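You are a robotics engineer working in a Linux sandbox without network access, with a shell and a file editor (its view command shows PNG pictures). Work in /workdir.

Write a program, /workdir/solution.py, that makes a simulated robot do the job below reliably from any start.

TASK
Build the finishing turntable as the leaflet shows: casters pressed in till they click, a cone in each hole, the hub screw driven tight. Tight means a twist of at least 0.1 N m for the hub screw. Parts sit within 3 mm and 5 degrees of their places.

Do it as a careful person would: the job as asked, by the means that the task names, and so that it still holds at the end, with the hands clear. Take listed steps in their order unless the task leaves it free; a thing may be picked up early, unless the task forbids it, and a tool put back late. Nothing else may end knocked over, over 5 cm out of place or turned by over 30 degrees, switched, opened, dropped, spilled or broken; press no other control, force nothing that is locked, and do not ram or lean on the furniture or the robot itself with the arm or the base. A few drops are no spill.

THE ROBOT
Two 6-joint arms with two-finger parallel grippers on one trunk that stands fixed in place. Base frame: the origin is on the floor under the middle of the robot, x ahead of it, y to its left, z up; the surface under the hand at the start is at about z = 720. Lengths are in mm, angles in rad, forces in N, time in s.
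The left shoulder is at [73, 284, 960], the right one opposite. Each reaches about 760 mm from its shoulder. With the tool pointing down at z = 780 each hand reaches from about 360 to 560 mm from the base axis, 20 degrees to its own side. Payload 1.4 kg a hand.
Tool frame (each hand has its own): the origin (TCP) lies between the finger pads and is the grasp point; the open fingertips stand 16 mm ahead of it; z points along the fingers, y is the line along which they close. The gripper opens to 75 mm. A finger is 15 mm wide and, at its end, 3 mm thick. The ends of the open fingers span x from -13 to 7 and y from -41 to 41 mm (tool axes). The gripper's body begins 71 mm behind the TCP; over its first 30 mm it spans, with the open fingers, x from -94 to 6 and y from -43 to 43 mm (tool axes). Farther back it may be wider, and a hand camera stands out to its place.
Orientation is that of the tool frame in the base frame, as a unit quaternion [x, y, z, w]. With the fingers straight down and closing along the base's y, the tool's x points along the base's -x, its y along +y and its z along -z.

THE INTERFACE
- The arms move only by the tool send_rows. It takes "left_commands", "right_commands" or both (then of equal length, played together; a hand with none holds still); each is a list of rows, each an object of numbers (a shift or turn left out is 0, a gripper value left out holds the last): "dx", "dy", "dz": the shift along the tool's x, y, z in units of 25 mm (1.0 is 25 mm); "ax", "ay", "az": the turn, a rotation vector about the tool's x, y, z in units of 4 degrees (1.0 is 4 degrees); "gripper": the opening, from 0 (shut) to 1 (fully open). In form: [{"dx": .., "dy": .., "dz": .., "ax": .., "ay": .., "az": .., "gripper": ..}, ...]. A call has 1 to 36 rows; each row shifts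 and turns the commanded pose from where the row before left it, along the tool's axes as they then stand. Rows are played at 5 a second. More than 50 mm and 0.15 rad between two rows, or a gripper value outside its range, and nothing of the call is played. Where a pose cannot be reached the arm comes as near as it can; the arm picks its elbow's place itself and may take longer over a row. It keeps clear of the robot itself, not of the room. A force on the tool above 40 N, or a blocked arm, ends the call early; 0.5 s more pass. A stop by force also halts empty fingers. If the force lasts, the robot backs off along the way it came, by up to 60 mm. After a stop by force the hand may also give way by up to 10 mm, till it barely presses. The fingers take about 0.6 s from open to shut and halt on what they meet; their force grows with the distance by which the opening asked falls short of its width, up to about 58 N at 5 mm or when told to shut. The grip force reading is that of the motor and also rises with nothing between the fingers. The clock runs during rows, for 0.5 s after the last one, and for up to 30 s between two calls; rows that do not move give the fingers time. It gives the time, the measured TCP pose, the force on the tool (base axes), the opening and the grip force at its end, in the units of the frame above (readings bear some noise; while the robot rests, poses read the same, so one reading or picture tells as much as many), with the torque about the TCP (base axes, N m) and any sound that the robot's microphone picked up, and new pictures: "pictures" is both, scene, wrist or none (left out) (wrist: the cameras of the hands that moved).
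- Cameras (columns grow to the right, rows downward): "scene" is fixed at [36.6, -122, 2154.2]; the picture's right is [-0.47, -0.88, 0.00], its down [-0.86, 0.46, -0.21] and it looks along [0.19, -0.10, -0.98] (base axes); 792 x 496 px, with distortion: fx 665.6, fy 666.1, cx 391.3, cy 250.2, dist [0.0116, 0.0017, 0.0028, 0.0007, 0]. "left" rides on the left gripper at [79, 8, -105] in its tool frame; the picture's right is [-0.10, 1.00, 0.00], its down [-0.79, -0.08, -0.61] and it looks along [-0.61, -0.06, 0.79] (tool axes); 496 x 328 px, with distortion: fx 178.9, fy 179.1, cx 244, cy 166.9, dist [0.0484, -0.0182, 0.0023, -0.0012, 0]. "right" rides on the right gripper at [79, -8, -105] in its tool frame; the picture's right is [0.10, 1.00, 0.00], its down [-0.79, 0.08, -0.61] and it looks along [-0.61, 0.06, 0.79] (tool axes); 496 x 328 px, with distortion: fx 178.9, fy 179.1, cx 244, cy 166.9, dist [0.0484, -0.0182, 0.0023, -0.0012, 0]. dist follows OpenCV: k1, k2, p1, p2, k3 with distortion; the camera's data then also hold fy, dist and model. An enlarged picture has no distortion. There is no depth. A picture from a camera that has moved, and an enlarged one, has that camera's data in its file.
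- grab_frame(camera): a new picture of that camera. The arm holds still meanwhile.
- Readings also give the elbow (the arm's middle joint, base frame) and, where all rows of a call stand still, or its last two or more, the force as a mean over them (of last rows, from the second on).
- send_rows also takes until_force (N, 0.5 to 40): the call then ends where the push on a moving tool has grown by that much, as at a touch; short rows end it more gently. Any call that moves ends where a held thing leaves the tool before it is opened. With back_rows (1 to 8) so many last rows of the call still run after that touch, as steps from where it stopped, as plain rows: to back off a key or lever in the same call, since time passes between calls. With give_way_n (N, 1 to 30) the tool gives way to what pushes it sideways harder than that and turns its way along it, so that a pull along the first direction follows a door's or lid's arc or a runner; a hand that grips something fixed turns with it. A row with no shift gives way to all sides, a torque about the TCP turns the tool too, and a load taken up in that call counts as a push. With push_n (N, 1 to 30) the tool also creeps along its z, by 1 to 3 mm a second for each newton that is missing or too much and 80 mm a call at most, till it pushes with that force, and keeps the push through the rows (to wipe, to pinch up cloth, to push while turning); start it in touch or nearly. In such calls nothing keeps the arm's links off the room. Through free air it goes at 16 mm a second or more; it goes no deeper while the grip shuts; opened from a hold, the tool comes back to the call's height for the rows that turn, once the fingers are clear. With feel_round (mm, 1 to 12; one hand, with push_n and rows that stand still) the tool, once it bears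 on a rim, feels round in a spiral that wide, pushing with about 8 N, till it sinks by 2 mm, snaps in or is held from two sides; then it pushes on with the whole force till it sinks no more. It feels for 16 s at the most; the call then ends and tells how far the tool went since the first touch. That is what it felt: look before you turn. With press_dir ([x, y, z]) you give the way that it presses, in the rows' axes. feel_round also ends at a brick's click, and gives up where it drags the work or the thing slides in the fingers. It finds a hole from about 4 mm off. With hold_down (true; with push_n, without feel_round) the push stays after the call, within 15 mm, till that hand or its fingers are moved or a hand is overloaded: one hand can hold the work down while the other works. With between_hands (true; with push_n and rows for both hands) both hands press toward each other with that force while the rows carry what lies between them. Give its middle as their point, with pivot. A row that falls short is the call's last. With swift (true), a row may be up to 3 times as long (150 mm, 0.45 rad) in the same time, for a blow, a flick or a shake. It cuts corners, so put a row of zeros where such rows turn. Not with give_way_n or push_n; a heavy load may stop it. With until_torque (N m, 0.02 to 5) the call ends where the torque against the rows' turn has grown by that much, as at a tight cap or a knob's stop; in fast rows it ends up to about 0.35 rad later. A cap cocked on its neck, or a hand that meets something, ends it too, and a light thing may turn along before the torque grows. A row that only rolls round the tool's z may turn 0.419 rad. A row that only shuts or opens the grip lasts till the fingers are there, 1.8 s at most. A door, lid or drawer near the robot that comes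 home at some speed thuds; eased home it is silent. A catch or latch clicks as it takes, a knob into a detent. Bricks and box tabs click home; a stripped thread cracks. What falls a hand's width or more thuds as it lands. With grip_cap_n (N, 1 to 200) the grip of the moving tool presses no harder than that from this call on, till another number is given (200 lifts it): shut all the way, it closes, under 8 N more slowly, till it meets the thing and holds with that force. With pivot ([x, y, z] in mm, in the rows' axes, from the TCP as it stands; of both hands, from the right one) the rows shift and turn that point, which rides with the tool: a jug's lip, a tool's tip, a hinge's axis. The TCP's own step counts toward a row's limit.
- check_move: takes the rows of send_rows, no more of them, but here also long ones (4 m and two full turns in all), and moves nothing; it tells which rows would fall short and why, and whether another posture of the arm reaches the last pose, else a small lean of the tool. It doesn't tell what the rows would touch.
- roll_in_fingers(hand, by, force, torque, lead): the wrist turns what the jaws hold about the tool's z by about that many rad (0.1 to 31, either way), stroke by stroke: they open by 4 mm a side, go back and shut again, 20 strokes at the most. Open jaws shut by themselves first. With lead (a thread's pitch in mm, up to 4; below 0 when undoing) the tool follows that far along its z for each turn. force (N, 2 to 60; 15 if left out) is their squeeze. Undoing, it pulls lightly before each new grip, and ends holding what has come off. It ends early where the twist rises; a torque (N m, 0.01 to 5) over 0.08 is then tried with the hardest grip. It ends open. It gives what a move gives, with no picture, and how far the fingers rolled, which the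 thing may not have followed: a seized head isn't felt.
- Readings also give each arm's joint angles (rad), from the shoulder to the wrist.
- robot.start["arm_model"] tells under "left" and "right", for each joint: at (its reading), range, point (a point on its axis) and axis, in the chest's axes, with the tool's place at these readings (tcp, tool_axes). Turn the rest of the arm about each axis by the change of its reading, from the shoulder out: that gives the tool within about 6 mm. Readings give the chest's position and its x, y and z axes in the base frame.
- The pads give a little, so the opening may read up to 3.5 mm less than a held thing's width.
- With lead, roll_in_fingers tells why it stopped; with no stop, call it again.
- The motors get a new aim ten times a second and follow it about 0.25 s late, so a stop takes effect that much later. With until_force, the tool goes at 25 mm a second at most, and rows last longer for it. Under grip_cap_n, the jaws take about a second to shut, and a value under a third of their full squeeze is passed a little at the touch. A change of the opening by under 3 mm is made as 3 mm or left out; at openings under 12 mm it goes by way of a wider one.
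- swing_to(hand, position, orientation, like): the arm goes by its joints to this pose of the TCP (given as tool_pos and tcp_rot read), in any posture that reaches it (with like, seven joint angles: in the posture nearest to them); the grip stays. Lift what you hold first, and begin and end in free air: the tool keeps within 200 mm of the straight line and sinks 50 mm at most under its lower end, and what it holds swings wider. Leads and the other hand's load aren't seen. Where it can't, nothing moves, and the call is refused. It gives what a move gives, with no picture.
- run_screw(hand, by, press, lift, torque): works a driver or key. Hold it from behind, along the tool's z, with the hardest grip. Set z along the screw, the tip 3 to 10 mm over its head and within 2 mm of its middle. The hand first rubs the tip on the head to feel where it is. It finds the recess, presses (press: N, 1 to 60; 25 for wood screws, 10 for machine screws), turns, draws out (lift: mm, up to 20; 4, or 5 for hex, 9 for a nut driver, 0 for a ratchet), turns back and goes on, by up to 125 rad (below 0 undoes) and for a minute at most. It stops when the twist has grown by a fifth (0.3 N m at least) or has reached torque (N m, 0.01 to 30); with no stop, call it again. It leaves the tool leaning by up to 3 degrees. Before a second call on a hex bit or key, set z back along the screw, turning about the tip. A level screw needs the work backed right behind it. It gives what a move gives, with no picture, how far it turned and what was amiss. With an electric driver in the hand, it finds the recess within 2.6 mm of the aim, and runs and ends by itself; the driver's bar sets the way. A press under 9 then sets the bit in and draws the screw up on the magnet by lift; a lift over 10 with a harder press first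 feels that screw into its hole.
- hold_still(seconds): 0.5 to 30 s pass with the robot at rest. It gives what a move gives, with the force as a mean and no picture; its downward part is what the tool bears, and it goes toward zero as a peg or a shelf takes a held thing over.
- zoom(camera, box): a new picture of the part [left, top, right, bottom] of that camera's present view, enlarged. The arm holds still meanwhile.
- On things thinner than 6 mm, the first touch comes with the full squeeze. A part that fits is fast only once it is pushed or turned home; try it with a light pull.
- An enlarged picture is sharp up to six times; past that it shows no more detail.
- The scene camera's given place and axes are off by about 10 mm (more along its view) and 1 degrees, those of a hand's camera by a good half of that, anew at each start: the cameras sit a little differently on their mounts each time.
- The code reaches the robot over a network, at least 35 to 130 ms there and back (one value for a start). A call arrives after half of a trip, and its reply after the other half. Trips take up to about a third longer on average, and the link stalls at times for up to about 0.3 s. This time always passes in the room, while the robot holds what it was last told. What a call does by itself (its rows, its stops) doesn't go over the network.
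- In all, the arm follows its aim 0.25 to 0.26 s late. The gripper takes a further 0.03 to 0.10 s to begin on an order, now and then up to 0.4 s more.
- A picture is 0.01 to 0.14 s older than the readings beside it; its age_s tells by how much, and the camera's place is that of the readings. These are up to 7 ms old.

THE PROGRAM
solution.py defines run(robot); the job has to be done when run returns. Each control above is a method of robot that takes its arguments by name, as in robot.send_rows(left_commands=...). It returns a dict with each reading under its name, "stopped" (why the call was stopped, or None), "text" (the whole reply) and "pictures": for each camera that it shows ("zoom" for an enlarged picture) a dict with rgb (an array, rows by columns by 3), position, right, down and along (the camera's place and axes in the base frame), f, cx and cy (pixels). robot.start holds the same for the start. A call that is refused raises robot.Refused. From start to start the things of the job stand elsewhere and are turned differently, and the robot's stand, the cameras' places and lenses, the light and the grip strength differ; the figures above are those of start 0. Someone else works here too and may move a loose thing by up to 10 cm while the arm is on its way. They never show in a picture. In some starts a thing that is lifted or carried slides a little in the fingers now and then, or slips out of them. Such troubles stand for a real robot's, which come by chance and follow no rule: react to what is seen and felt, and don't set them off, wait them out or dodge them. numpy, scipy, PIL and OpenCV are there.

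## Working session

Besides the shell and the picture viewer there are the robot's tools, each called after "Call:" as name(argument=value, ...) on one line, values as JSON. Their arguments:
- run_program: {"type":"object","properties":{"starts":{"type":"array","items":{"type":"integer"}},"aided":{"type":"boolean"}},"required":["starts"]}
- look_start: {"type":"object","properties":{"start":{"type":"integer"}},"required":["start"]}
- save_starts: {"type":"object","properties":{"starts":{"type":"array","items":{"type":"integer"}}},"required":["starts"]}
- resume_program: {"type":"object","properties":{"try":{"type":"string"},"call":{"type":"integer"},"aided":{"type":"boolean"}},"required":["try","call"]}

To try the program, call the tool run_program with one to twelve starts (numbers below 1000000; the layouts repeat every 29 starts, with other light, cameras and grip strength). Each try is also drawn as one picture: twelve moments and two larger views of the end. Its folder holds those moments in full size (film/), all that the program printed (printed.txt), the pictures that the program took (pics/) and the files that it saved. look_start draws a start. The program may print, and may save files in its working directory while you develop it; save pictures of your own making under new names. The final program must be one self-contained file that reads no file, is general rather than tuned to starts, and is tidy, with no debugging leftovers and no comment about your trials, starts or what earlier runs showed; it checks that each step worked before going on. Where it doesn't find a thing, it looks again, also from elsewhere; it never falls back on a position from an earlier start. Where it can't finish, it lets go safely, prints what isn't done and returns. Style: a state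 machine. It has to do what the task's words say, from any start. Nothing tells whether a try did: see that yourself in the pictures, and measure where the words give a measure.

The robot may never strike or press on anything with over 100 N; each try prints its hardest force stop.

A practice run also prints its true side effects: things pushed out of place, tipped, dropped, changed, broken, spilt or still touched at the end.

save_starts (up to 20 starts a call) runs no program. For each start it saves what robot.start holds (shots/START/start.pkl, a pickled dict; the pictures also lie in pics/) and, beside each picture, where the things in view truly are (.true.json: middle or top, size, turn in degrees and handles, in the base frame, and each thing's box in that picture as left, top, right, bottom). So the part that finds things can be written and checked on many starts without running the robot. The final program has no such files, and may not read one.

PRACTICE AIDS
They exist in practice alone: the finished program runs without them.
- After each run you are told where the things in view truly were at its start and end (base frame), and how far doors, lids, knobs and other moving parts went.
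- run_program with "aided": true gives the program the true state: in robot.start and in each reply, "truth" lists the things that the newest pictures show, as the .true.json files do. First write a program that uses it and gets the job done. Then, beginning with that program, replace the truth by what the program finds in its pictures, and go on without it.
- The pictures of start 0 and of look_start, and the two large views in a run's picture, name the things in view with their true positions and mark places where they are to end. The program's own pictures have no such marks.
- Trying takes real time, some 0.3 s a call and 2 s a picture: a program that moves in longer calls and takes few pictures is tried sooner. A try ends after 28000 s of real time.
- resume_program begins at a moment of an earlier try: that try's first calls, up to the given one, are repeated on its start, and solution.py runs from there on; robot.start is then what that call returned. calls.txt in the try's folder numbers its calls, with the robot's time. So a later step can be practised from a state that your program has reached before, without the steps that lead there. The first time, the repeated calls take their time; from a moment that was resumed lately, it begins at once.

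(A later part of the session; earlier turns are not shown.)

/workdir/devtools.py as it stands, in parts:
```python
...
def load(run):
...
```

```bash
cd /workdir && cat src/m_plan.py; sed -n 1,240p src/n_job.py
```

```text
# ---------------------------------------------------------------- planning

EASY, WORTH_A_DETOUR, SETTING_DOWN, DEAD_END = 7.0, 16.0, 6.0, 200.0
Push = namedtuple("Push", "cost arm pose")


def cheapest(options):
    return min(options, key=lambda option: option.cost, default=None)


def plan_move(cell, part, takings, seats):
    """The best next move for a part, given some arms' ways to take it: into one of the seats, the far
    ones first, or onto the table as a step toward them. None if there is no such move."""
    takings = {arm: ways for arm, ways in takings.items() if len(ways.costs)}
    if not takings:
        return None
    origin = shoulder(min(takings, key=lambda arm: takings[arm].costs.min()).side)
    least, moves = min(ways.costs.min() for ways in takings.values()), []
    for rank, seat in enumerate(sorted(seats, key=lambda seat: -length(seat.middle - origin))):
        for arm, ways in takings.items():
            moves += arm.transfers(part, ways, ways_round(seat.pose), 0.5 * rank, seat)
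        if moves and cheapest(moves).cost < least + EASY:
            break
    if not moves or cheapest(moves).cost > least + WORTH_A_DETOUR:
        moves += detours(cell, part, takings, seats)
    return cheapest(moves)


def detours(cell, part, takings, seats):
    """Each arm's best way to set a part down on the table, with a view to the moves that must follow."""
    shape = part.shape
    spots = cell.scene.free_spots(part, (part.middle + seats[0].middle) / 2, 6)
    if not len(spots):
        return []
    spot, heading, tilt = grid(range(len(spots)), range(0, 360, 30), shape.stages).T
    rests = leaning(np.c_[spots[spot], np.zeros(len(spot))], heading, tilt) @ shift(z=-shape.middle[0, 2])
    rests[:, 2, 3] += TABLE - shape.hulls(rests)[0][..., 2].min(1)
    rests, goals = spun(rests, [0, 180]), np.concatenate([ways_round(seat.pose)[::2] for seat in seats[::2]])
    tables = []
    for arm in cell.arms.values():
        grasps, pad_cost = arm.grasps(shape, 2, 10)
        there = arm.ease_table(rests, grasps, shape.width + 14, [part])[1].reshape(len(grasps), -1, 2).min(2)
        tables.append((there, pad_cost, arm.ease_table(goals, grasps, shape.width + arm.RELEASE, [part])[1].min(1)))
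    there, pad_cost, home = (np.concatenate(column) for column in zip(*tables))
    stop = SETTING_DOWN + 3.0 * (tilt == 0) * (shape in (CONE, CASTER))
    further = np.full(len(tilt), DEAD_END)
    for _ in range(3):
        onward = np.minimum(home, (there + further).min(1))
        further = np.minimum(stop + (there + (pad_cost + onward)[:, None]).min(0), DEAD_END)
    return [move for arm, ways in takings.items() for move in arm.transfers(part, ways.thinned(), rests, np.repeat(further, 2))]


def plan_push(arm, point):
    """The best pose for pressing down on a point with the shut fingertips."""
    yaw, pitch = grid(np.arange(0, 360, 15), np.arange(-10, 31, 5)).T
    T = hand_pose(point, yaw, pitch) @ shift(*-arm.FINGERTIPS)
    cost = arm.ease(raised(T, 6), 0) + (pitch / 8) ** 2 + 0.5 * length(joints_for(arm.side, T) - arm.q)
    return Push(cost.min(), arm, T[cost.argmin()])


def driver_cost(arm, T, opening, strain=0.0):
    """The cost of tool poses for working with the driver, which may be pressed down with a force (N)."""
    q, fine = arm.reaches(T, 0.02)
    cost = np.full(len(T), np.inf)
    if fine.any():
        q = q[fine]
        pressed = q + arm.jacobian(q, [0, 0, 0])[..., 5] * -1e-3 * strain / arm.STIFFNESS
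        gaps = np.minimum(arm.clearance(q, opening), arm.clearance(pressed, opening))
        cost[fine] = arm.awkwardness(q) + np.where(gaps > 2, 0.04 * np.maximum(15 - gaps, 0) ** 2, np.inf)
    return cost


def plan_driving(arm, takings, top):
    """The best way to stand the driver on the screw's top, given some ways to take it."""
    T = spun(placed(np.eye(4), top), np.arange(0, 360, 10)) @ inverse(takings.grasps)[:, None]
    flat = T.reshape(-1, 4, 4)
    costs = driver_cost(arm, flat, DRIVER.width, 20.0) + np.where(arm.reaches(raised(flat, 30), 0.0)[1], 0, np.inf)
    costs = costs.reshape(T.shape[:2]) + takings.costs[:, None]
    if not np.isfinite(costs).any():
        return []
    row, column = np.unravel_index(costs.argmin(), costs.shape)
    return [Transfer(arm, costs[row, column], takings[row], T[row, column], None)]


def driver_takings(arm, driver):
    """Ways to take the driver by its body from the side and to draw it out of its block."""
    height, pitch, heading = grid(DRIVER.grips, range(40, 76, 5), range(0, 360, 90)).T
    grasps = inverse(shift(z=height) @ hand_pose(np.zeros(3), heading, pitch) @ shift(z=-2))
    T = driver.pose @ inverse(grasps)
    costs = driver_cost(arm, T, 60) + ((pitch - 55) / 15) ** 2 + 3 * (heading % 180 > 0)
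    for other in (raised(T, DRIVER.DRAW), T @ shift(z=-DRIVER.APPROACH)):
        q, fine = arm.reaches(other, 0.0)
        costs += np.where(fine, 0.5 * arm.awkwardness(q), np.inf)
    return Takings(costs, grasps, T, np.full(len(T), arm.FULL_OPENING))[np.isfinite(costs)]
# ---------------------------------------------------------------- the job, as a state machine

class State(Enum):
    SURVEY = auto()
    CHOOSE = auto()
    SEARCH = auto()
    EXAMINE = auto()
    TAKE = auto()
    CARRY = auto()
    SET_DOWN = auto()
    INSERT = auto()
    CLICK = auto()
    CHECK = auto()
    FETCH_DRIVER = auto()
    SEAT_BIT = auto()
    DRIVE = auto()
    RETURN_DRIVER = auto()
    FINAL_CHECK = auto()
    RECOVER = auto()
    GIVE_UP = auto()
    DONE = auto()


def leaflet(scene):
    """All seats, in the leaflet's order."""
    return ([Seat(scene, CASTER, BASE, (*hole, 11), 10, 10) for hole in BASE.holes]
            + [Seat(scene, SLEEVE, BASE, (0, 0, 21), 46), Seat(scene, PLATTER, BASE, (0, 0, 35), 32)]
            + [Seat(scene, CONE, PLATTER, (*hole, 4), 8, 8) for hole in PLATTER.holes]
            + [Seat(scene, WASHER, PLATTER, (0, 0, 28.4), 3.6), Seat(scene, SCREW, PLATTER, (0, 0, 28), 9.4, 9.4)])


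class Job:
    """Each state is a method of the same name that does one step, checks it, and gives the next state.
    Trouble in any of them leads to RECOVER."""

    PECKS = np.array([(0, 0), (0, 0), (1, 0), (-1, 0), (0, 1), (0, -1), (2, 0), (-2, 0),
                      (1.3, 1.3), (-1.3, -1.3), (1.3, -1.3), (-1.3, 1.3), (3, 0), (-3, 0)])
    ABOVE_ALL = TABLE + 96
    THREAD = 6.6
    MOST_TROUBLES, MOST_STATES, MOST_SETBACKS = 45, 500, 6

    def __init__(self, robot):
        self.robot, self.cell = robot, Cell(robot)
        self.scene = self.cell.scene
        self.free = leaflet(self.scene)
        self.washer, self.screw = self.free[-2:]
        self.arm = self.part = self.move = self.unchecked = self.driver_home = None
        self.places, self.setbacks = [], []
        self.sweeps = self.searches = self.troubles = self.drives = self.reviews = 0
        self.balked = self.tight = self.quitting = False
        self.driven = 0.0

    def run(self):
        state, count = State.SURVEY, 0
        while state is not State.DONE and count < self.MOST_STATES + 20:
            count += 1
            state = self.step(State.GIVE_UP if count == self.MOST_STATES else state)
        missing = [f"{count} {shape.name}(s) not fitted" for shape, count in Counter(seat.shape for seat in self.free).items()]
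        missing += ["the hub screw isn't tight"] * (not self.tight)
        missing += ["the driver isn't back in its block"] * (self.driver_home is not None)
        print("Not done: " + "; ".join(missing) if missing else "The turntable is built.")

    def step(self, state):
        try:
            return getattr(self, state.name.lower())()
        except (Trouble, self.robot.Refused, np.linalg.LinAlgError) as trouble:
            print(f"{state.name}: {trouble}")
            self.troubles += 1
            if state in (State.EXAMINE, State.TAKE):
                self.setbacks.append(self.part.middle)
            if state in (State.TAKE, State.INSERT, State.SET_DOWN, State.FETCH_DRIVER, State.DRIVE):
                self.arm.shunned.append(self.arm.q)
            return State.RECOVER

    @property
    def seats(self):
        """The free seats of the leaflet's present step."""
        return [seat for seat in self.free if seat.shape is self.free[0].shape]

    @property
    def wanted(self):
        return Counter(seat.shape for seat in self.free if seat.shape is not PLATTER)

    def use(self, arm):
        self.arm = arm
        self.cell.make_way(arm)
        return arm

    def setbacks_at(self, part):
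        return sum(length(part.middle - place) < 20 for place in self.setbacks)

    # ------------------------------------------------------------ finding parts

    def survey(self):
        cell = self.cell
        if self.sweeps == 3:
            return State.GIVE_UP
        self.sweeps += 1
        for arm in cell.arms.values():
            arm.swing(arm.parked)
        cell.calibrate(cell.sweep(15 * (self.sweeps - 1)))
        cell.place_fixtures()
        if any(shape not in self.scene.fixtures for shape in (BASE, PLATTER, DRIVER)):
            return State.SURVEY
        cell.study_base()
        cell.place_fixtures()
        cell.notice(cell.survey, self.wanted)
        cell.survey = None
        return State.CHOOSE

    def choose(self):
        if not self.free:
            return State.FINAL_CHECK if self.tight else State.FETCH_DRIVER
        things = [*self.scene.loose, *self.scene.fixtures.values()]
        parts = [part for part in things if part.shape is self.free[0].shape and self.setbacks_at(part) < self.MOST_SETBACKS]
        if not parts:
            return State.GIVE_UP if self.free[0].shape is PLATTER else State.SEARCH

        def difficulty(part):
            nearest = min((length(other.middle - part.middle) for other in self.scene.loose if other is not part), default=99)
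            return 3 * self.setbacks_at(part) + (tilt_of(part.pose) > 20) + (nearest < 50) - part.agreement

        self.part = min(parts, key=difficulty)
        return State.EXAMINE

    def search(self):
        """Look closely at the next place where a missing part may lie: first where one was lost, then all over."""
        if not self.places:
            if self.searches == 2:
                return State.GIVE_UP
            self.searches += 1
            rows = [grid([x], np.arange(-640, 480, 170)[::way] + 60 * self.searches - 60, [TABLE])
                    for x, way in ((280, 1), (450, -1), (620, 1))]
            self.places = [place for place in np.concatenate(rows) if self.scene.has_room_near(place)]
        target = self.places.pop(0)
        views = [self.cell.sight(target, 290, 170, slant=10 + 12 * (self.searches // 2))]
        views += [self.cell.arms[views[0].hand].look(spot, 80) for spot in target + grid([-60, 60], [-60, 60], [0])]
        self.cell.notice(views, self.wanted, target, 150)
        return State.CHOOSE

    def examine(self):
        """Look closely at the chosen part and its neighbours, and plan its move."""
        cell, part, views = self.cell, self.part, []
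        if part.shape is PLATTER:
            if not cell.track(PLATTER, cell.sight(part.middle, 280, 130, slant=15), 10, 12):
                cell.refind(PLATTER)
        else:
            for slant in (30, 12):
                views.append(cell.sight(part.middle, 170, 55, slant=slant, unlike=views, apart=30, skip=[part]))
            cell.notice(views, self.wanted, part.middle, 60)
            same = [other for other in self.scene.loose if other.shape is part.shape and length(other.middle - part.middle) < 30]
            if not same:
                self.setbacks += [part.middle] * 2
                self.places.insert(0, part.middle * [1, 1, 0] + [0, 0, TABLE])
                return State.SEARCH
            self.part = part = min(same, key=lambda other: length(other.middle - part.middle))
        self.move = plan_move(cell, part, {arm: arm.takings(part) for arm in cell.arms.values()}, self.seats)
        if self.move is None or self.move.cost > DEAD_END:
            raise Trouble(f"no hand can move the {part.shape.name} at {part.middle.round()}")
        return State.TAKE

    # ------------------------------------------------------------ moving parts

    def take(self):
        arm, part, move = self.use(self.move.arm), self.part, self.move
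        if part.shape is not PLATTER:
            part.pose = move.taking @ move.grasp
        offset = place(move.taking) - part.middle
        arm.hover(move.taking, 30, 40, move.opening)
        self.cell.follow_part(arm, part)
        arm.move(placed(move.taking, part.middle + offset + [0, 0, 4]), 15)
        for _ in range(3):
            arm.settle(placed(move.taking, part.middle + offset), arm.FINGERTIPS, 1.0, 4)
            self.cell.follow_part(arm, part)
            if length((part.middle + offset - place(arm.pose)) @ move.taking[:3, :3] * [1, 0.6, 1]) < 1.8:
                break
        arm.grip(part)
        arm.move(raised(arm.pose, 30), 25)
        self.balked = False
        return State.CARRY

    def carry(self):
        """Bring the held part over a free seat, or over a free spot of the table, as suits the way it is held."""
        cell, arm = self.cell, self.use(self.arm)
        arm.inspect()
        part, ways = Thing(arm.held.shape, arm.pose @ arm.held.pose), {arm: arm.holding()}
        self.move = cheapest(detours(cell, part, ways, self.seats)) if self.balked else plan_move(cell, part, ways, self.seats)
        if self.move is None:
            arm.shunned, self.balked = [], not self.balked
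            raise Trouble(f"there is no place for the held {part.shape.name}")
        seat = self.move.seat
        if seat is None:
            arm.hover(self.move.setting, 30, 50)
            return State.SET_DOWN
        arm.hover(self.move.setting, seat.entry + 22, max(seat.entry + 22, self.ABOVE_ALL - seat.pose[2, 3]))
        plate = self.scene.fixtures[seat.plate]
        if part.shape is PLATTER:
            there = cell.fit_plate(BASE, cell.sight(plate.middle, 320, 130, slant=60, skip=[plate]), 8, 4).support > 0.4
        else:
            there = cell.track(seat.plate, arm.look(plate.middle, 130), 10, 12)
        if there:
            return State.INSERT
        self.use(arm).park()
        cell.refind(seat.plate)
        return State.CARRY

    def set_down(self):
        arm = self.arm
        goal = self.move.setting @ arm.held.pose
        arm.move(raised(self.move.setting, 5), 15)
        arm.aim(goal, (1.5, 4), 1.5)
        arm.sink_to(goal[2, 3] - 2.5)
        self.part = arm.let_go(arm.held.shape.width + arm.RELEASE)
        if self.part.shape is PLATTER:
            self.cell.place_plate(PLATTER, self.part.pose)
        else:
            self.scene.loose.append(self.part)
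        arm.move(raised(arm.pose, 30), 25)
        return State.GIVE_UP if self.quitting else State.CHOOSE

    def insert(self):
        """Aim by sight, feel for the hole, and lower the part into it."""
        arm, seat = self.arm, self.move.seat
        blind, arm.sounds = seat.shape is PLATTER, []
        across = unit(arm.pose[:3, 1] * [1, 1, 0])
        for ahead, aside in self.PECKS * (2.2 if blind else 1.2):
            offset = shift(*(ahead * np.cross(across, [0, 0, 1]) + aside * across + [0, 0, seat.entry]))
            arm.move(raised(arm.upright_at(offset @ seat.pose), 6), 12)
            for look in range(3):
                arm.inspect()
                if not blind and not self.cell.track(seat.plate, arm.look(self.scene.fixtures[seat.plate].middle, 130)):
                    return State.CARRY
                if arm.aim(offset @ seat.pose, (1.5, 3.5), 0.6) <= look:
                    break
            if arm.peck(seat.pose[2, 3] + seat.entry, seat.entry):
                arm.move(arm.upright_at(placed(seat.pose, [*arm.foot[:2], seat.pose[2, 3] - 3])), 6)
                if arm.foot[2] < seat.pose[2, 3] + 3.5:
                    break
                arm.relax()
        else:
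```

```bash
cd /workdir && sed -n 240,480p src/n_job.py; cat dev/rec.py exp/common.py build.py devtools.py data.py
```

```text
        else:
            self.balked = True
            arm.move(raised(arm.upright_at(seat.pose), seat.entry + 20), 12)
            raise Trouble(f"the {seat.shape.name} didn't go into its seat")
        self.unchecked = seat
        part = arm.let_go(seat.shape.width + arm.RELEASE)
        if blind:
            self.cell.place_plate(PLATTER, placed(part.pose, place(seat.pose)))
            self.scene.fitted = [other for other in self.scene.fitted if other.shape is SLEEVE]
        else:
            self.scene.fitted.append(seat)
        arm.move(raised(arm.pose, 25), 25)
        return State.CLICK if seat.shape is CASTER else State.CHECK

    def click(self):
        """Press a caster home with the shut fingertips, harder and harder till it clicks."""
        seat = self.unchecked
        top = seat.pose @ shift(z=CASTER.height)
        for _ in range(3):
            if any("snap" in arm.sounds for arm in self.cell.arms.values()):
                break
            push = cheapest(plan_push(arm, place(top)) for arm in self.cell.arms.values())
            arm = self.use(push.arm)
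            arm.hover(push.pose, 12, 20, 0)
            if not self.cell.track(BASE, arm.look(self.scene.fixtures[BASE].middle, 130), 8):
                self.cell.refind(BASE)
                return State.CLICK
            T = placed(push.pose, place(push.pose) + place(seat.pose @ shift(z=CASTER.height)) - place(top))
            arm.settle(raised(T, 5), arm.FINGERTIPS, 0.8, 5)
            arm.move(raised(T, -3), 4)
            for _ in range(5):
                if "snap" not in arm.sounds and arm.pose[2, 3] > T[2, 3] - 6:
                    arm.press([0, 0, -6], arm.FINGERTIPS, 0.5)
            arm.relax()
            arm.move(raised(T, 25), 20)
        return self.settle_seat(any("snap" in arm.sounds for arm in self.cell.arms.values()))

    def check(self):
        """See that the part just set in sits in its place."""
        seat = self.unchecked
        if seat.shape is PLATTER:
            if not self.cell.track(PLATTER, self.cell.sight(seat.middle, 260, 130, slant=20, skip=[self.scene.fixtures[PLATTER]]), 6, 12):
                self.cell.refind(PLATTER)
            return self.settle_seat(True)
        return self.settle_seat(self.is_seated(seat))

    def is_seated(self, seat):
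        offset, tilt, support = self.cell.measure_seat(seat)
        return offset < 2.6 and tilt < 6 and support > 0.35

    def settle_seat(self, filled):
        """Count the seat just worked on as filled, or its part as a loose one again."""
        seat, self.unchecked = self.unchecked, None
        for arm in self.cell.arms.values():
            arm.sounds = []
        if filled:
            self.free.remove(seat)
            self.searches = 0
            return State.CHOOSE
        print(f"the {seat.shape.name} doesn't sit in its place")
        self.scene.fitted.remove(seat)
        self.part = Thing(seat.shape, seat.pose)
        self.scene.loose.append(self.part)
        return State.EXAMINE

    # ------------------------------------------------------------ the hub screw

    @property
    def screw_pose(self):
        return self.screw.pose @ shift(z=-self.driven)

    @property
    def screw_top(self):
        return self.screw_pose @ shift(z=SCREW.height)

    def fetch_driver(self):
        driver = self.scene.fixtures[DRIVER]
        self.move = cheapest(move for arm in self.cell.arms.values()
                             for move in plan_driving(arm, driver_takings(arm, driver), place(self.screw_top)))
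        if self.move is None:
            print("no hand can bring the driver to the screw")
            return State.GIVE_UP
        arm = self.use(self.move.arm)
        arm.travel(arm.joints(self.move.taking @ shift(z=-DRIVER.APPROACH)), self.move.opening)
        fit = fit_pose(DRIVER, driver.pose, [arm.look(driver.middle + [0, 0, 20], 130)], spread_matrix((1, 1, 5), (3, 3, 2)), (6, 3, 1.5, 1))
        if fit.support < 0.3:
            self.cell.refind_driver()
            raise Trouble("the driver wasn't in front of the hand")
        driver.pose = fit.pose
        T = driver.pose @ inverse(self.move.grasp)
        arm.move(T, 15)
        arm.settle(T, (0, 0, 0), 1.2, 4)
        arm.grip(driver)
        self.driver_home = driver.pose
        arm.move(raised(arm.pose, DRIVER.DRAW), 10)
        return State.SEAT_BIT

    def seat_bit(self):
        """Lower the bit into the screw's recess, watched from two sides by the other hand."""
        cell, arm = self.cell, self.use(self.arm)
        self.drives += 1
        move = cheapest(plan_driving(arm, arm.holding(), place(self.screw_top)))
        if move is None or self.drives > 5:
            return State.GIVE_UP
        arm.hover(move.setting, 22, 26)
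        watcher, posts = cell.other(arm), []
        for _ in range(2):
            posts.append(cell.sight(place(self.screw_top), 220, 130, slant=65, unlike=posts, apart=70, skip=[self.screw]))
        if cell.fit_plate(PLATTER, posts[-1], 8, 6).support < 0.3:
            self.use(arm).park()
            cell.refind(PLATTER)
            return State.SEAT_BIT
        posts = [view.q for view in posts]
        for look in range(30):
            top, views = self.screw_top, []
            posts.reverse()
            for q in posts:
                if abs(q - watcher.q).max() > 0.05:
                    watcher.travel(q)
                views.append(watcher.look(place(top) + [0, 0, 45], 75))
                if pin(views[-1], HEAD, self.screw_pose, [(WASHER, self.washer.pose)]) < 0.3:
                    raise Trouble("the screw's head isn't to be seen")
            arm.read(watcher.reply)
            tip, support = find_bit(views, arm.pose @ arm.held.pose, 6 if look else 16)
            if support < 0.35:
                raise Trouble("the driver's bit isn't to be seen")
            arm.held.pose = inverse(arm.pose) @ tip
            miss, way = place(tip) - place(top), arm.sinking(place(arm.held.pose))[1]
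            if length(miss[:2]) < 1.3 and miss[2] < -1.8:
                return State.DRIVE
            if length((miss + way * max(miss[2], 0))[:2]) < 1.0 and -1.8 < miss[2] < 4:
                arm.sink_to(top[2, 3] - 5)
                continue
            if not 0.5 < miss[2] < 8 or tilt_of(tip) > 3:
                arm.move(raised(arm.upright_at(top), 6), 5)
            arm.aim(top, (1.5, 4), 0.5)
        raise Trouble("the bit didn't go into the recess")

    def drive(self):
        """Press the driver, which starts it, and follow the screw down till the clutch clicks."""
        arm, point = self.arm, place(self.arm.held.pose)
        start, arm.sounds = arm.foot[2], []
        down = arm.joints(raised(arm.pose, -0.5)) - arm.joints(arm.pose)
        arm.press([0, 0, -15], point, 1.0)
        for spell in range(26):
            arm.send([arm.order + down * (spell < 12)] * 8)
            if "click" in arm.sounds:
                break
            if spell in (14, 19):
                arm.press([0, 0, -2.5], point, 0.5)
        arm.relax()
        self.driven = float(np.clip(self.driven + start - arm.foot[2], 0, self.THREAD))
        self.tight = "click" in arm.sounds and self.driven > self.THREAD / 2
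        arm.move(raised(arm.pose, 22), 8)
        return State.RETURN_DRIVER if self.tight else State.SEAT_BIT

    def return_driver(self):
        arm = self.use(self.arm)
        rim = placed(self.driver_home, [*place(self.driver_home)[:2], TABLE + BLOCK.thickness])
        arm.hover(rim @ inverse(arm.held.pose), 12, 25)
        for offset in np.r_[np.zeros((2, 3)), ring(4, 0, 6), ring(8, 0, 12)]:
            goal = shift(*offset) @ rim
            arm.move(raised(goal @ inverse(arm.held.pose), 9), 8)
            arm.aim(goal, (4, 8), 1.0)
            arm.sink_to(rim[2, 3] - 12)
            if arm.foot[2] < rim[2, 3] - 6:
                break
            arm.relax()
        else:
            raise Trouble("the bit didn't go into the block")
        arm.move(arm.upright_at(placed(rim, [*arm.foot[:2], DRIVER.REST - 2])), 10)
        arm.let_go(arm.FULL_OPENING)
        self.scene.set_fixture(DRIVER, self.driver_home)
        self.driver_home = None
        arm.move(arm.pose @ shift(z=-DRIVER.APPROACH), 15)
        return State.GIVE_UP if self.quitting else State.FINAL_CHECK

    # ------------------------------------------------------------ endings

    def final_check(self):
        """See that the cones are still in their holes, and take the hands clear."""
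        self.reviews += 1
        for seat in [seat for seat in self.scene.fitted if seat.shape is CONE and self.reviews < 0]:
            if not self.is_seated(seat):
                self.free, self.unchecked = [seat], seat
                return self.settle_seat(False)
        for arm in self.cell.arms.values():
            self.use(arm).park()
        return State.DONE

    def recover(self):
        """Find out what the hands still hold, lift them clear, and take up the job where it makes sense."""
        if self.troubles > self.MOST_TROUBLES and not self.quitting:
            return State.GIVE_UP
        if self.cell.survey is not None:
            return State.GIVE_UP if self.quitting else State.SURVEY
        for arm in self.cell.arms.values():
            arm.rest(2)
            if arm.has_lost():
                lost, arm.held = Thing(arm.held.shape, arm.pose @ arm.held.pose), None
                print(f"the {lost.shape.name} has slipped out of the {arm.hand} hand")
                self.places.insert(0, lost.middle * [1, 1, 0] + [0, 0, TABLE])
                if lost.shape is PLATTER:
                    self.scene.set_fixture(PLATTER, placed(np.eye(4), self.places[0]))
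            if arm.pose[2, 3] < self.ABOVE_ALL:
                arm.relax()
                arm.rest(3, None if arm.held else max(arm.opening, self.move.opening if self.move else 0))
                arm.rise(self.ABOVE_ALL + 10 - arm.pose[2, 3])
        if self.quitting or self.driver_home is not None and not self.arm.held:
            return State.GIVE_UP
        if self.arm and self.arm.held:
            if self.arm.held.shape is DRIVER:
                return State.RETURN_DRIVER if self.tight else State.SEAT_BIT
            return State.CARRY
        if self.unchecked:
            return State.CLICK if self.unchecked.shape is CASTER else State.CHECK
        return State.CHOOSE

    def give_up(self):
        """Put down what is held, and take the hands clear."""
        self.quitting = self.balked = True
        held = self.arm and self.arm.held
        if held and self.troubles < self.MOST_TROUBLES + 6:
            return State.RETURN_DRIVER if held.shape is DRIVER else State.CARRY
        if self.troubles < self.MOST_TROUBLES + 9:
            for arm in self.cell.arms.values():
                self.use(arm).park()
        return State.DONE


def run(robot):
    Job(robot).run()
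# ---- development harness
import pickle as _pk, sys as _sys, time as _time, traceback as _tb
np.set_printoptions(precision=2, suppress=True, linewidth=200)
class Recorder:
    def __init__(s, robot):
        s._r = robot; s.Refused = robot.Refused; s.start = robot.start; s.n = 0; s.t = 0.0; s.truth = robot.start.get('truth')
        s._f = open('log.pkl', 'wb'); _pk.dump(('start', {}, robot.start), s._f)
    def __getattr__(s, name):
        fn = getattr(s._r, name)
        def call(**k):
            try: r = fn(**k)
            except s.Refused as e:
                _pk.dump((name, k, str(e)), s._f); s._f.flush(); print('REFUSED', name, e); raise
            s.n += 1; s.t = r.get('time_s', s.t); s.last = r
            if 'truth' in r and r['truth']: s.truth = r['truth']
            d = dict(r)
            if 'pictures' in d: d['pictures'] = {c: dict(p, rgb=cv2.imencode('.png', p['rgb'])[1]) for c, p in r['pictures'].items()}
            _pk.dump((name, k, d), s._f); s._f.flush()
            return r
        return call
def extra(reply):
    keys=('time_s','left_','right_','chest','truth')
    return ' | '.join(l for l in reply['text'].split('\n') if not l.startswith(keys))
def keep(tag, view, **more):
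    with open('views.pkl','ab') as f:
        _pk.dump((tag, dict(rgb=cv2.imencode('.png', view.rgb)[1], f=view.focal, cx=view.centre[0], cy=view.centre[1]), view.hand, view.q, view.play, view.opening, view.pose, view.tool, more), f)
def run(robot):
    _sys.stdout=open('out.txt','w',buffering=1)
    robot=Recorder(robot)
    try: go(robot)
    except Exception: _tb.print_exc(file=_sys.stdout)
NAMES={'painting cone':CONE,'ball caster':CASTER,'bronze sleeve':SLEEVE,'hub washer':WASHER}
SHAPES={s.name:s for s in (BASE,PLATTER,CASTER_TRAY,CONE_TRAY,HUB_TRAY,BLOCK,DRIVER,*KIT)}
def save_cell(c,name='cell.pkl'):
    cal=c.calibration; sc=c.scene; L=lambda ts:[(t.shape.name,t.pose) for t in ts]
    _pk.dump((cal.values,cal.fingers,cal.nominal,L(sc.fixtures.values()),L(sc.loose),L(sc.fitted),sc.crowded,sc.clutter,sc.wall),open(name,'wb'))
def setup(robot):
    c=Cell(robot); t0=_time.process_time()
    for a in c.arms.values(): a.swing(a.parked); a.note_place()
    c.calibrate(c.sweep()); c.place_fixtures(); print('swept',robot.t,_time.process_time()-t0,[s.name for s in c.scene.fixtures])
    c.study_base(); c.place_fixtures(); cal=c.calibration
    G=np.array([step_between(cal.spots[s],cal.camera(h,q,pl)@Z) for h,q,pl,s,Z,I in cal.sightings])
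    print('calibrated',robot.t,_time.process_time()-t0,[(h[0],s) for h,q,pl,s,Z,I in cal.sightings].__repr__().translate({ord(k):None for k in "(',) "}),np.degrees(G[:,:3]).std(0),G[:,3:].std(0),'wall',c.scene.wall,len(c.scene.fixtures))
    for v in c.survey: keep('survey',v)
    save_cell(c); return c
def truth_frame(c,truth):
    t={t['name']:t for t in truth}; A=np.array([complex(*t['turntable '+n]['centre'][:2]) for n in('base','platter')])
    B=np.array([complex(*place(c.scene.fixtures[s].pose)[:2]) for s in(BASE,PLATTER)]); f=(B[1]-B[0])/(A[1]-A[0])
    return shift(B[0].real,B[0].imag)@turn(2,np.angle(f))@shift(-A[0].real,-A[0].imag)
def resumed(robot,run):
    now=robot.start
    with open(f'/workdir/runs/{run}/log.pkl','rb') as f: robot.start=_pk.load(f)[2]
    c=Cell(robot); cal=c.calibration; sc=c.scene
    cal.values,cal.fingers,_,fx,lo,fi,sc.crowded,sc.clutter,sc.wall=_pk.load(open(f'/workdir/runs/{run}/cell.pkl','rb'))
    for n,T in fx: sc.set_fixture(SHAPES[n],T)
    for a in c.arms.values(): a.read(now); a.order=a.q; a.note_place()
    return c
import sys,glob
from devtools import source
s=source()
if len(sys.argv)>1: s+='\n\n'+open('dev/rec.py').read()+''.join('\n\n'+open(f).read() for f in sys.argv[1:])
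open('solution.py','w').write(s); compile(s,'solution.py','exec'); print(len(s.split('\n')),'lines')
import pickle, cv2, numpy as np, glob
from mont import mont
np.set_printoptions(precision=2,suppress=True,linewidth=200)
def source(): return '\n\n'.join(open(f).read() for f in sorted(glob.glob('/workdir/src/*.py')))
def load(run):
    out=[]
    with open(f'/workdir/runs/{run}/log.pkl','rb') as f:
        while True:
            try: n,k,r=pickle.load(f)
            except Exception: break
            if n!='start' and isinstance(r,dict):
                for p in r.get('pictures',{}).values(): p['rgb']=cv2.imdecode(p['rgb'],1)
            out.append((n,k,r))
    return out
def kept(run,View):
    out=[]
    with open(f'/workdir/runs/{run}/views.pkl','rb') as f:
        while True:
            try: t=pickle.load(f)
            except Exception: break
            p=dict(t[1],rgb=cv2.imdecode(t[1]['rgb'],1)); v=View(p,*t[2:6]); v.pose,v.tool=t[6:8]; v.tag=t[0]; v.more=t[8]; out.append(v)
    return out
def replay(run,ns):
    "yields call index, hand, order, q, previous q, reply, kwargs while the command is known"
    g=lambda n: ns[n]; R=g('Rotation'); cmd={}; prev={}
    for i,(n,k,r) in enumerate(load(run)):
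        if isinstance(r,str) or n=='start': continue
        hs=[]
        if n=='swing_to': h=k['hand']; cmd[h]=g('forward')(g('SIDES')[h],np.delete(k['like'],2)); hs=[h]
        if n=='run_screw': cmd.pop(k['hand'],None)
        if n=='send_rows':
            for h in g('SIDES'):
                if h+'_commands' in k and h in cmd:
                    if r['stopped'] or 'push_n' in k: del cmd[h]; continue
                    for row in k[h+'_commands']:
                        cmd[h]=cmd[h]@g('nudged')(np.eye(4),np.r_[np.radians([row.get(a,0)*4 for a in('ax','ay','az')]),[row.get(a,0)*25 for a in('dx','dy','dz')]])
                    hs.append(h)
        for h in hs:
            s=g('SIDES')[h]; q=g('joints_for')(s,g('read_pose')(r,h)); yield i,h,g('joints_for')(s,cmd[h]),q,prev.get(h,q),r,k; prev[h]=q
from devtools import *
exec(source())
import pickle as _pk,time as _time,os,sys,time
exec(open('/workdir/exp/common.py').read())
class Fake: pass
def start_of(run):
    with open(f'/workdir/runs/{run}/log.pkl','rb') as f: return pickle.load(f)[2]
def blank_cell(run):
    r=Fake(); r.start=start_of(run); return Cell(r)
def load_cell(run,name='cell.pkl'):
    c=blank_cell(run); cal=c.calibration; sc=c.scene
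    cal.values,cal.fingers,_,fx,lo,fi,sc.crowded,sc.clutter,sc.wall=pickle.load(open(f'/workdir/runs/{run}/{name}','rb'))
    for n,T in fx: sc.set_fixture(SHAPES[n],T)
    sc.loose=[Thing(SHAPES[n],T) for n,T in lo]; sc.fitted=[Thing(SHAPES[n],T) for n,T in fi]
    return c
RUNS=['013_start11']+sorted(os.path.basename(r) for r in glob.glob('/workdir/runs/014*'))
TRUTH=pickle.load(open('/workdir/truths.pkl','rb'))
def draw(v,things,k=1,col=(255,255,0)):
    im=cv2.resize(np.ascontiguousarray(v.rgb[...,::-1]),None,fx=k,fy=k)
    for t in things:
        if v.scale(t.middle)<50:
            for u in t.shape.edges(v,t.pose).seen(v,t.pose)[1]:
                if abs(u).max()<3000: cv2.circle(im,tuple(np.rint((u+.5)*k-.5).astype(int)),1,col,-1)
    return im
```

```bash
cd /workdir && cat edit.py show.py mont.py; cat exp/e15.py | head -30; sed -n 1,30p t8.py; ls runs; cat runs/028*/calls.txt | head -5; tail -3 runs/028*/calls.txt
```

```text
def sub(p,*pairs):
    p='/workdir/src/'+p if '/' not in p else p; s=open(p).read()
    for a,b in pairs:
        assert a in s,(p,a)
        s=s.replace(a,b)
    open(p,'w').write(s)
def between(p,a,b,new):
    p='/workdir/src/'+p if '/' not in p else p; s=open(p).read(); i=s.index(a); j=s.index(b,i+1) if b else len(s)
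    open(p,'w').write(s[:i]+new+s[j:])
import sys
from devtools import *
exec(source())
run=sys.argv[1]; tags=sys.argv[2].split(','); cols=int(sys.argv[3]) if len(sys.argv)>3 else 4
ims=[]
for v in kept(run,View):
    if v.tag in tags or (tags==['-'] and v.tag!='survey'):
        im=np.ascontiguousarray(v.rgb[...,::-1]); cv2.putText(im,v.tag,(4,14),0,.5,(0,255,255)); ims.append(im)
if len(sys.argv)>4: ims=eval('ims['+sys.argv[4]+']')
mont('view/a.png',ims,cols,(420,274))
import sys, cv2, numpy as np
def mont(out, files, cols=2, size=None, label=True):
    ims=[]
    for f in files:
        im=cv2.imread(f) if isinstance(f,str) else f.copy()
        if size is None: size=(im.shape[1],im.shape[0])
        s=min(size[0]/im.shape[1],size[1]/im.shape[0])
        im=cv2.resize(im,None,fx=s,fy=s,interpolation=cv2.INTER_AREA if s<1 else cv2.INTER_CUBIC)
        c=np.zeros((size[1],size[0],3),np.uint8); c[:min(im.shape[0],size[1]),:min(im.shape[1],size[0])]=im[:size[1],:size[0]]
        if label and isinstance(f,str): cv2.putText(c,f.split('/')[-1][:-4],(4,14),0,0.45,(0,255,255),1)
        ims.append(c)
    while len(ims)%cols: ims.append(np.zeros_like(ims[0]))
    cv2.imwrite(out,np.vstack([np.hstack(ims[i:i+cols]) for i in range(0,len(ims),cols)]))
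if __name__=='__main__':
    out=sys.argv[1]; cols=int(sys.argv[2]); w=int(sys.argv[3]); files=sys.argv[4:]
    im=cv2.imread(files[0]); mont(out,files,cols,(w,int(w*im.shape[0]/im.shape[1])))
import os
def truth_parts(c):
    n=int(os.getcwd().split('start')[-1])%29
    tr=_pk.load(open('/workdir/truths.pkl','rb'))[n]; F=truth_frame(c,tr); sc=c.scene
    for t in tr:
        if t['name'] in NAMES:
            s=NAMES[t['name']]; p=carry(F,np.array([t['centre']]))[0]
            sc.loose.append(Thing(s,leaning(p,t['yaw'],t['tilt'])@shift(z=-s.height/2)))
def wrap(cls,name,tag):
    f=getattr(cls,name)
    def g(self,*a,**k):
        v=f(self,*a,**k); keep(tag,v,held=self.held and (self.held.shape.name,self.held.pose)); return v
    setattr(cls,name,g)
def F(a): return np.array(a.reply[a.hand+'_contact_force']).round()
def plan(c,parts,seat,lift):
    t0=_time.process_time(); best=[]
    for th in parts:
        for a in c.arms.values():
            tr=a.transfer(th,a.takings(th),ways_round(seat),lift)
            if tr: best.append((tr.cost,len(best),tr,th))
    if not best: return None,None
    _,_,tr,th=min(best); print('==',th.shape.name,tr.arm.hand,'cost %.1f'%tr.cost,'cpu %.1f'%(_time.process_time()-t0),'t',c.robot.t); c.other(tr.arm).park(); return tr,th
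def take(c,tr,th):
    a=tr.arm; sc=c.scene
    if th.shape in KIT:
        v=c.view_of(a,th.middle,170,40,slant=15,skip=[th]); ps=find_parts(sc,[Evidence(v,sc)],{th.shape:1},th.middle,30); a.travel(a.joints(raised(tr.taking,35)),tr.opening); sc.loose.remove(th)
        if not ps: print('not seen'); return False
        P=ps[0].pose
    else: P=fit_pose(th.shape,th.pose,[a.look(th.middle,110)],spread_matrix((1,1,10),4),(6,3,1.5,1)).pose; sc.fixtures.pop(th.shape)
    T=placed(tr.taking,place(tr.taking)+place(P)-place(th.pose)); th.pose=P
from data import *
def truth_things(c,run):
    n=int(run.split('start')[1])%29; tr=TRUTH[n]; cal=c.calibration; t={t['name']:t for t in tr}
    P=place(c.scene.fixtures[PLATTER].pose); B=c.scene.fixtures[BASE].pose
    if n==22: F=shift(P[0]-t['turntable platter']['centre'][0],P[1]-t['turntable platter']['centre'][1])
    else: F=truth_frame(c,tr)
    out=[]
    for t in tr:
        if t['name'] in NAMES:
            s=NAMES[t['name']]; p=carry(F,np.array([t['centre']]))[0]; th=Thing(s,leaning(p,0,t['tilt'])@shift(z=-s.height/2)); th.t=t; out.append(th)
    return out
def crop(v,things,P,r=45,size=200):
    k=size/(2*r*v.scale(P)); im=draw(v,things,k); u=v.project(P)*k
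    return cv2.getRectSubPix(im,(size,size),(float(u[0]),float(u[1])))
if __name__=='__main__':
  ims=[]; N=0; A={}
  for run in RUNS:
    c=load_cell(run); sc=c.scene; V=[v for v in kept(run,View) if v.tag=='close']; TT=truth_things(c,run)
    for v in V: c.calibration.locate(v)
    for v in V:
        P=v.more['at']; th=min((t for t in TT if t.shape.name==v.more['name']),key=lambda t:length(t.middle-P)); u=v.project(th.middle); m=22*v.scale(th.middle)
        if length(th.middle-P)>25 or (u<m).any() or (u>v.size-m).any(): continue
        t0=time.time(); parts=find_parts(sc,[Evidence(v,sc)],KIT,th.middle,35); dt=time.time()-t0; N+=1
        p=min(parts,key=lambda p:length(p.middle-th.middle),default=None)
        bad=p is None or p.shape is not th.shape or length(p.middle-th.middle)>10 or abs(tilt_of(p.pose)-th.t['tilt'])>10
        if p and not bad: A.setdefault(p.shape.name,[]).append(p.agreement)
        if bad: print(run,th.shape.name,th.t['tilt'],'->',p and f'{p.shape.name} t{tilt_of(p.pose):.0f} {(p.middle-th.middle).round()} a={p.agreement:.2f}',len(parts),f'{dt:.1f}s'); ims.append(crop(v,parts,th.middle,35,160))
  print(N,{k:np.percentile(a,[0,10,50]) for k,a in A.items()})
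  mont('view/a.png',ims[:40],8,(160,160))
002_start1
004_start4
005_start4
006_start1
006_start4
006_start7
007_start1
007_start14
007_start2
008_start16
008_start25
009_start0
009_start11
009_start13
009_start14
009_start17
009_start18
009_start2
009_start22
009_start25
009_start26
009_start4
009_start9
010_start14
010_start2
010_start9
011_start2
011_start9
012_start9
013_start11
014_start0
014_start14
014_start17
014_start18
014_start2
014_start22
014_start25
014_start26
014_start4
014_start9
015_start0
015_start11
015_start17
016_start11
016_start17
017_start0
018_start0
018_start14
018_start7
019_start0
020_start0
021_start0
021_start1
021_start2
021_start4
022_start0
023_start0
024_start0
025_start0
026_start0
027_start0
028_start0
1 1.6 s swing_to
2 2.5 s swing_to
3 4.9 s send_rows
4 5.0 s zoom
5 5.0 s zoom
757 1158.0 s zoom
758 1160.2 s send_rows
759 1160.2 s zoom
```

```bash
cd /workdir && ls runs/028*/ runs/028*/film | head -40; du -sh runs; df -h /workdir | tail -1; python -c "
from devtools import *
L=load('028_start0')
for n,k,r in L[::-1]:
    if isinstance(r,dict) and r.get('truth'):
        for t in r['truth'][:30]: print(t)
        break
" | cut -c1-260
```

```text
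runs/028_start0/:
calls.txt
drv.pkl
film
film.png
log.pkl
out.txt
pics
printed.txt
solution.py
views.pkl

runs/028_start0/film:
00_1090s.png
01_1090s.png
02_1090s.png
03_1148s.png
04_1148s.png
05_1148s.png
06_1148s.png
07_1148s.png
08_1148s.png
09_1160s.png
10_1160s.png
11_1160s.png
1.5G	runs
/dev/vda        252G  3.1G   79G   4% /
{'name': 'turntable base', 'centre': [306.0, -279.0, 753.0], 'size': [172.0, 172.0, 67.0], 'yaw': -97.0, 'tilt': 0, 'foot_top_z': [720.0, 787.0]}
{'name': 'turntable platter', 'centre': [306.0, -279.0, 769.0], 'size': [184.0, 184.0, 28.0], 'yaw': 69.0, 'tilt': 0, 'foot_top_z': [755.0, 783.0]}
{'name': 'hub washer', 'centre': [307.0, -279.0, 788.0], 'size': [34.0, 34.0, 9.0], 'yaw': 81.0, 'tilt': 0, 'foot_top_z': [783.0, 792.0]}
{'name': 'painting cone', 'centre': [237.0, -290.0, 782.0], 'size': [28.0, 28.0, 46.0], 'yaw': -20.0, 'tilt': 0, 'foot_top_z': [759.0, 805.0]}
{'name': 'painting cone', 'centre': [590.0, -493.0, 730.0], 'size': [28.0, 28.0, 46.0], 'yaw': 121.0, 'tilt': 115, 'foot_top_z': [703.0, 758.0]}
{'name': 'painting cone', 'centre': [595.0, -528.0, 743.0], 'size': [28.0, 28.0, 46.0], 'yaw': 140.0, 'tilt': 0, 'foot_top_z': [720.0, 766.0]}
{'name': 'painting cone', 'centre': [351.0, -332.0, 782.0], 'size': [28.0, 28.0, 46.0], 'yaw': 87.0, 'tilt': 0, 'foot_top_z': [759.0, 805.0]}
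{'name': 'painting cone', 'centre': [507.0, -596.0, 743.0], 'size': [28.0, 28.0, 46.0], 'yaw': 40.0, 'tilt': 0, 'foot_top_z': [720.0, 766.0]}
{'name': 'painting cone', 'centre': [282.0, -344.0, 782.0], 'size': [28.0, 28.0, 46.0], 'yaw': 46.0, 'tilt': 0, 'foot_top_z': [759.0, 805.0]}
{'name': 'green electric screwdriver', 'centre': [599.0, -404.0, 944.0], 'size': [42.0, 42.0, 134.0], 'yaw': -91.0, 'tilt': 2, 'foot_top_z': [876.0, 1012.0]}
{'name': 'green electric screwdriver direction bar', 'centre': [596.0, -404.0, 893.0], 'moves': 'slides', 'axis': [-1.0, 0.01, -0.04], 'now': 5.0, 'shut_open': [-5.0, 5.0]}
{'name': 'green electric screwdriver shaft', 'centre': [603.0, -404.0, 840.0], 'moves': 'turns', 'axis': [-0.04, 0.0, 1.0], 'pivot': [604.0, -404.0, 791.0], 'now': -2356.5, 'shut_open': [0.0, 360.0]}
{'name': 'turntable leaflet', 'centre': [767.0, -67.0, 853.0], 'size': [420.0, 193.0, 265.0], 'yaw': -84.0, 'tilt': 0, 'foot_top_z': [720.0, 985.0]}
{'name': 'tusk wedge', 'centre': [478.0, 250.0, 728.0], 'size': [56.0, 12.0, 17.0], 'yaw': 93.0, 'tilt': 0, 'foot_top_z': [720.0, 737.0]}
{'name': 'tusk wedge', 'centre': [416.0, 250.0, 728.0], 'size': [56.0, 12.0, 17.0], 'yaw': 88.0, 'tilt': 0, 'foot_top_z': [720.0, 737.0]}
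{'name': 'tusk wedge', 'centre': [354.0, 250.0, 728.0], 'size': [56.0, 12.0, 17.0], 'yaw': -86.0, 'tilt': 0, 'foot_top_z': [720.0, 737.0]}
```

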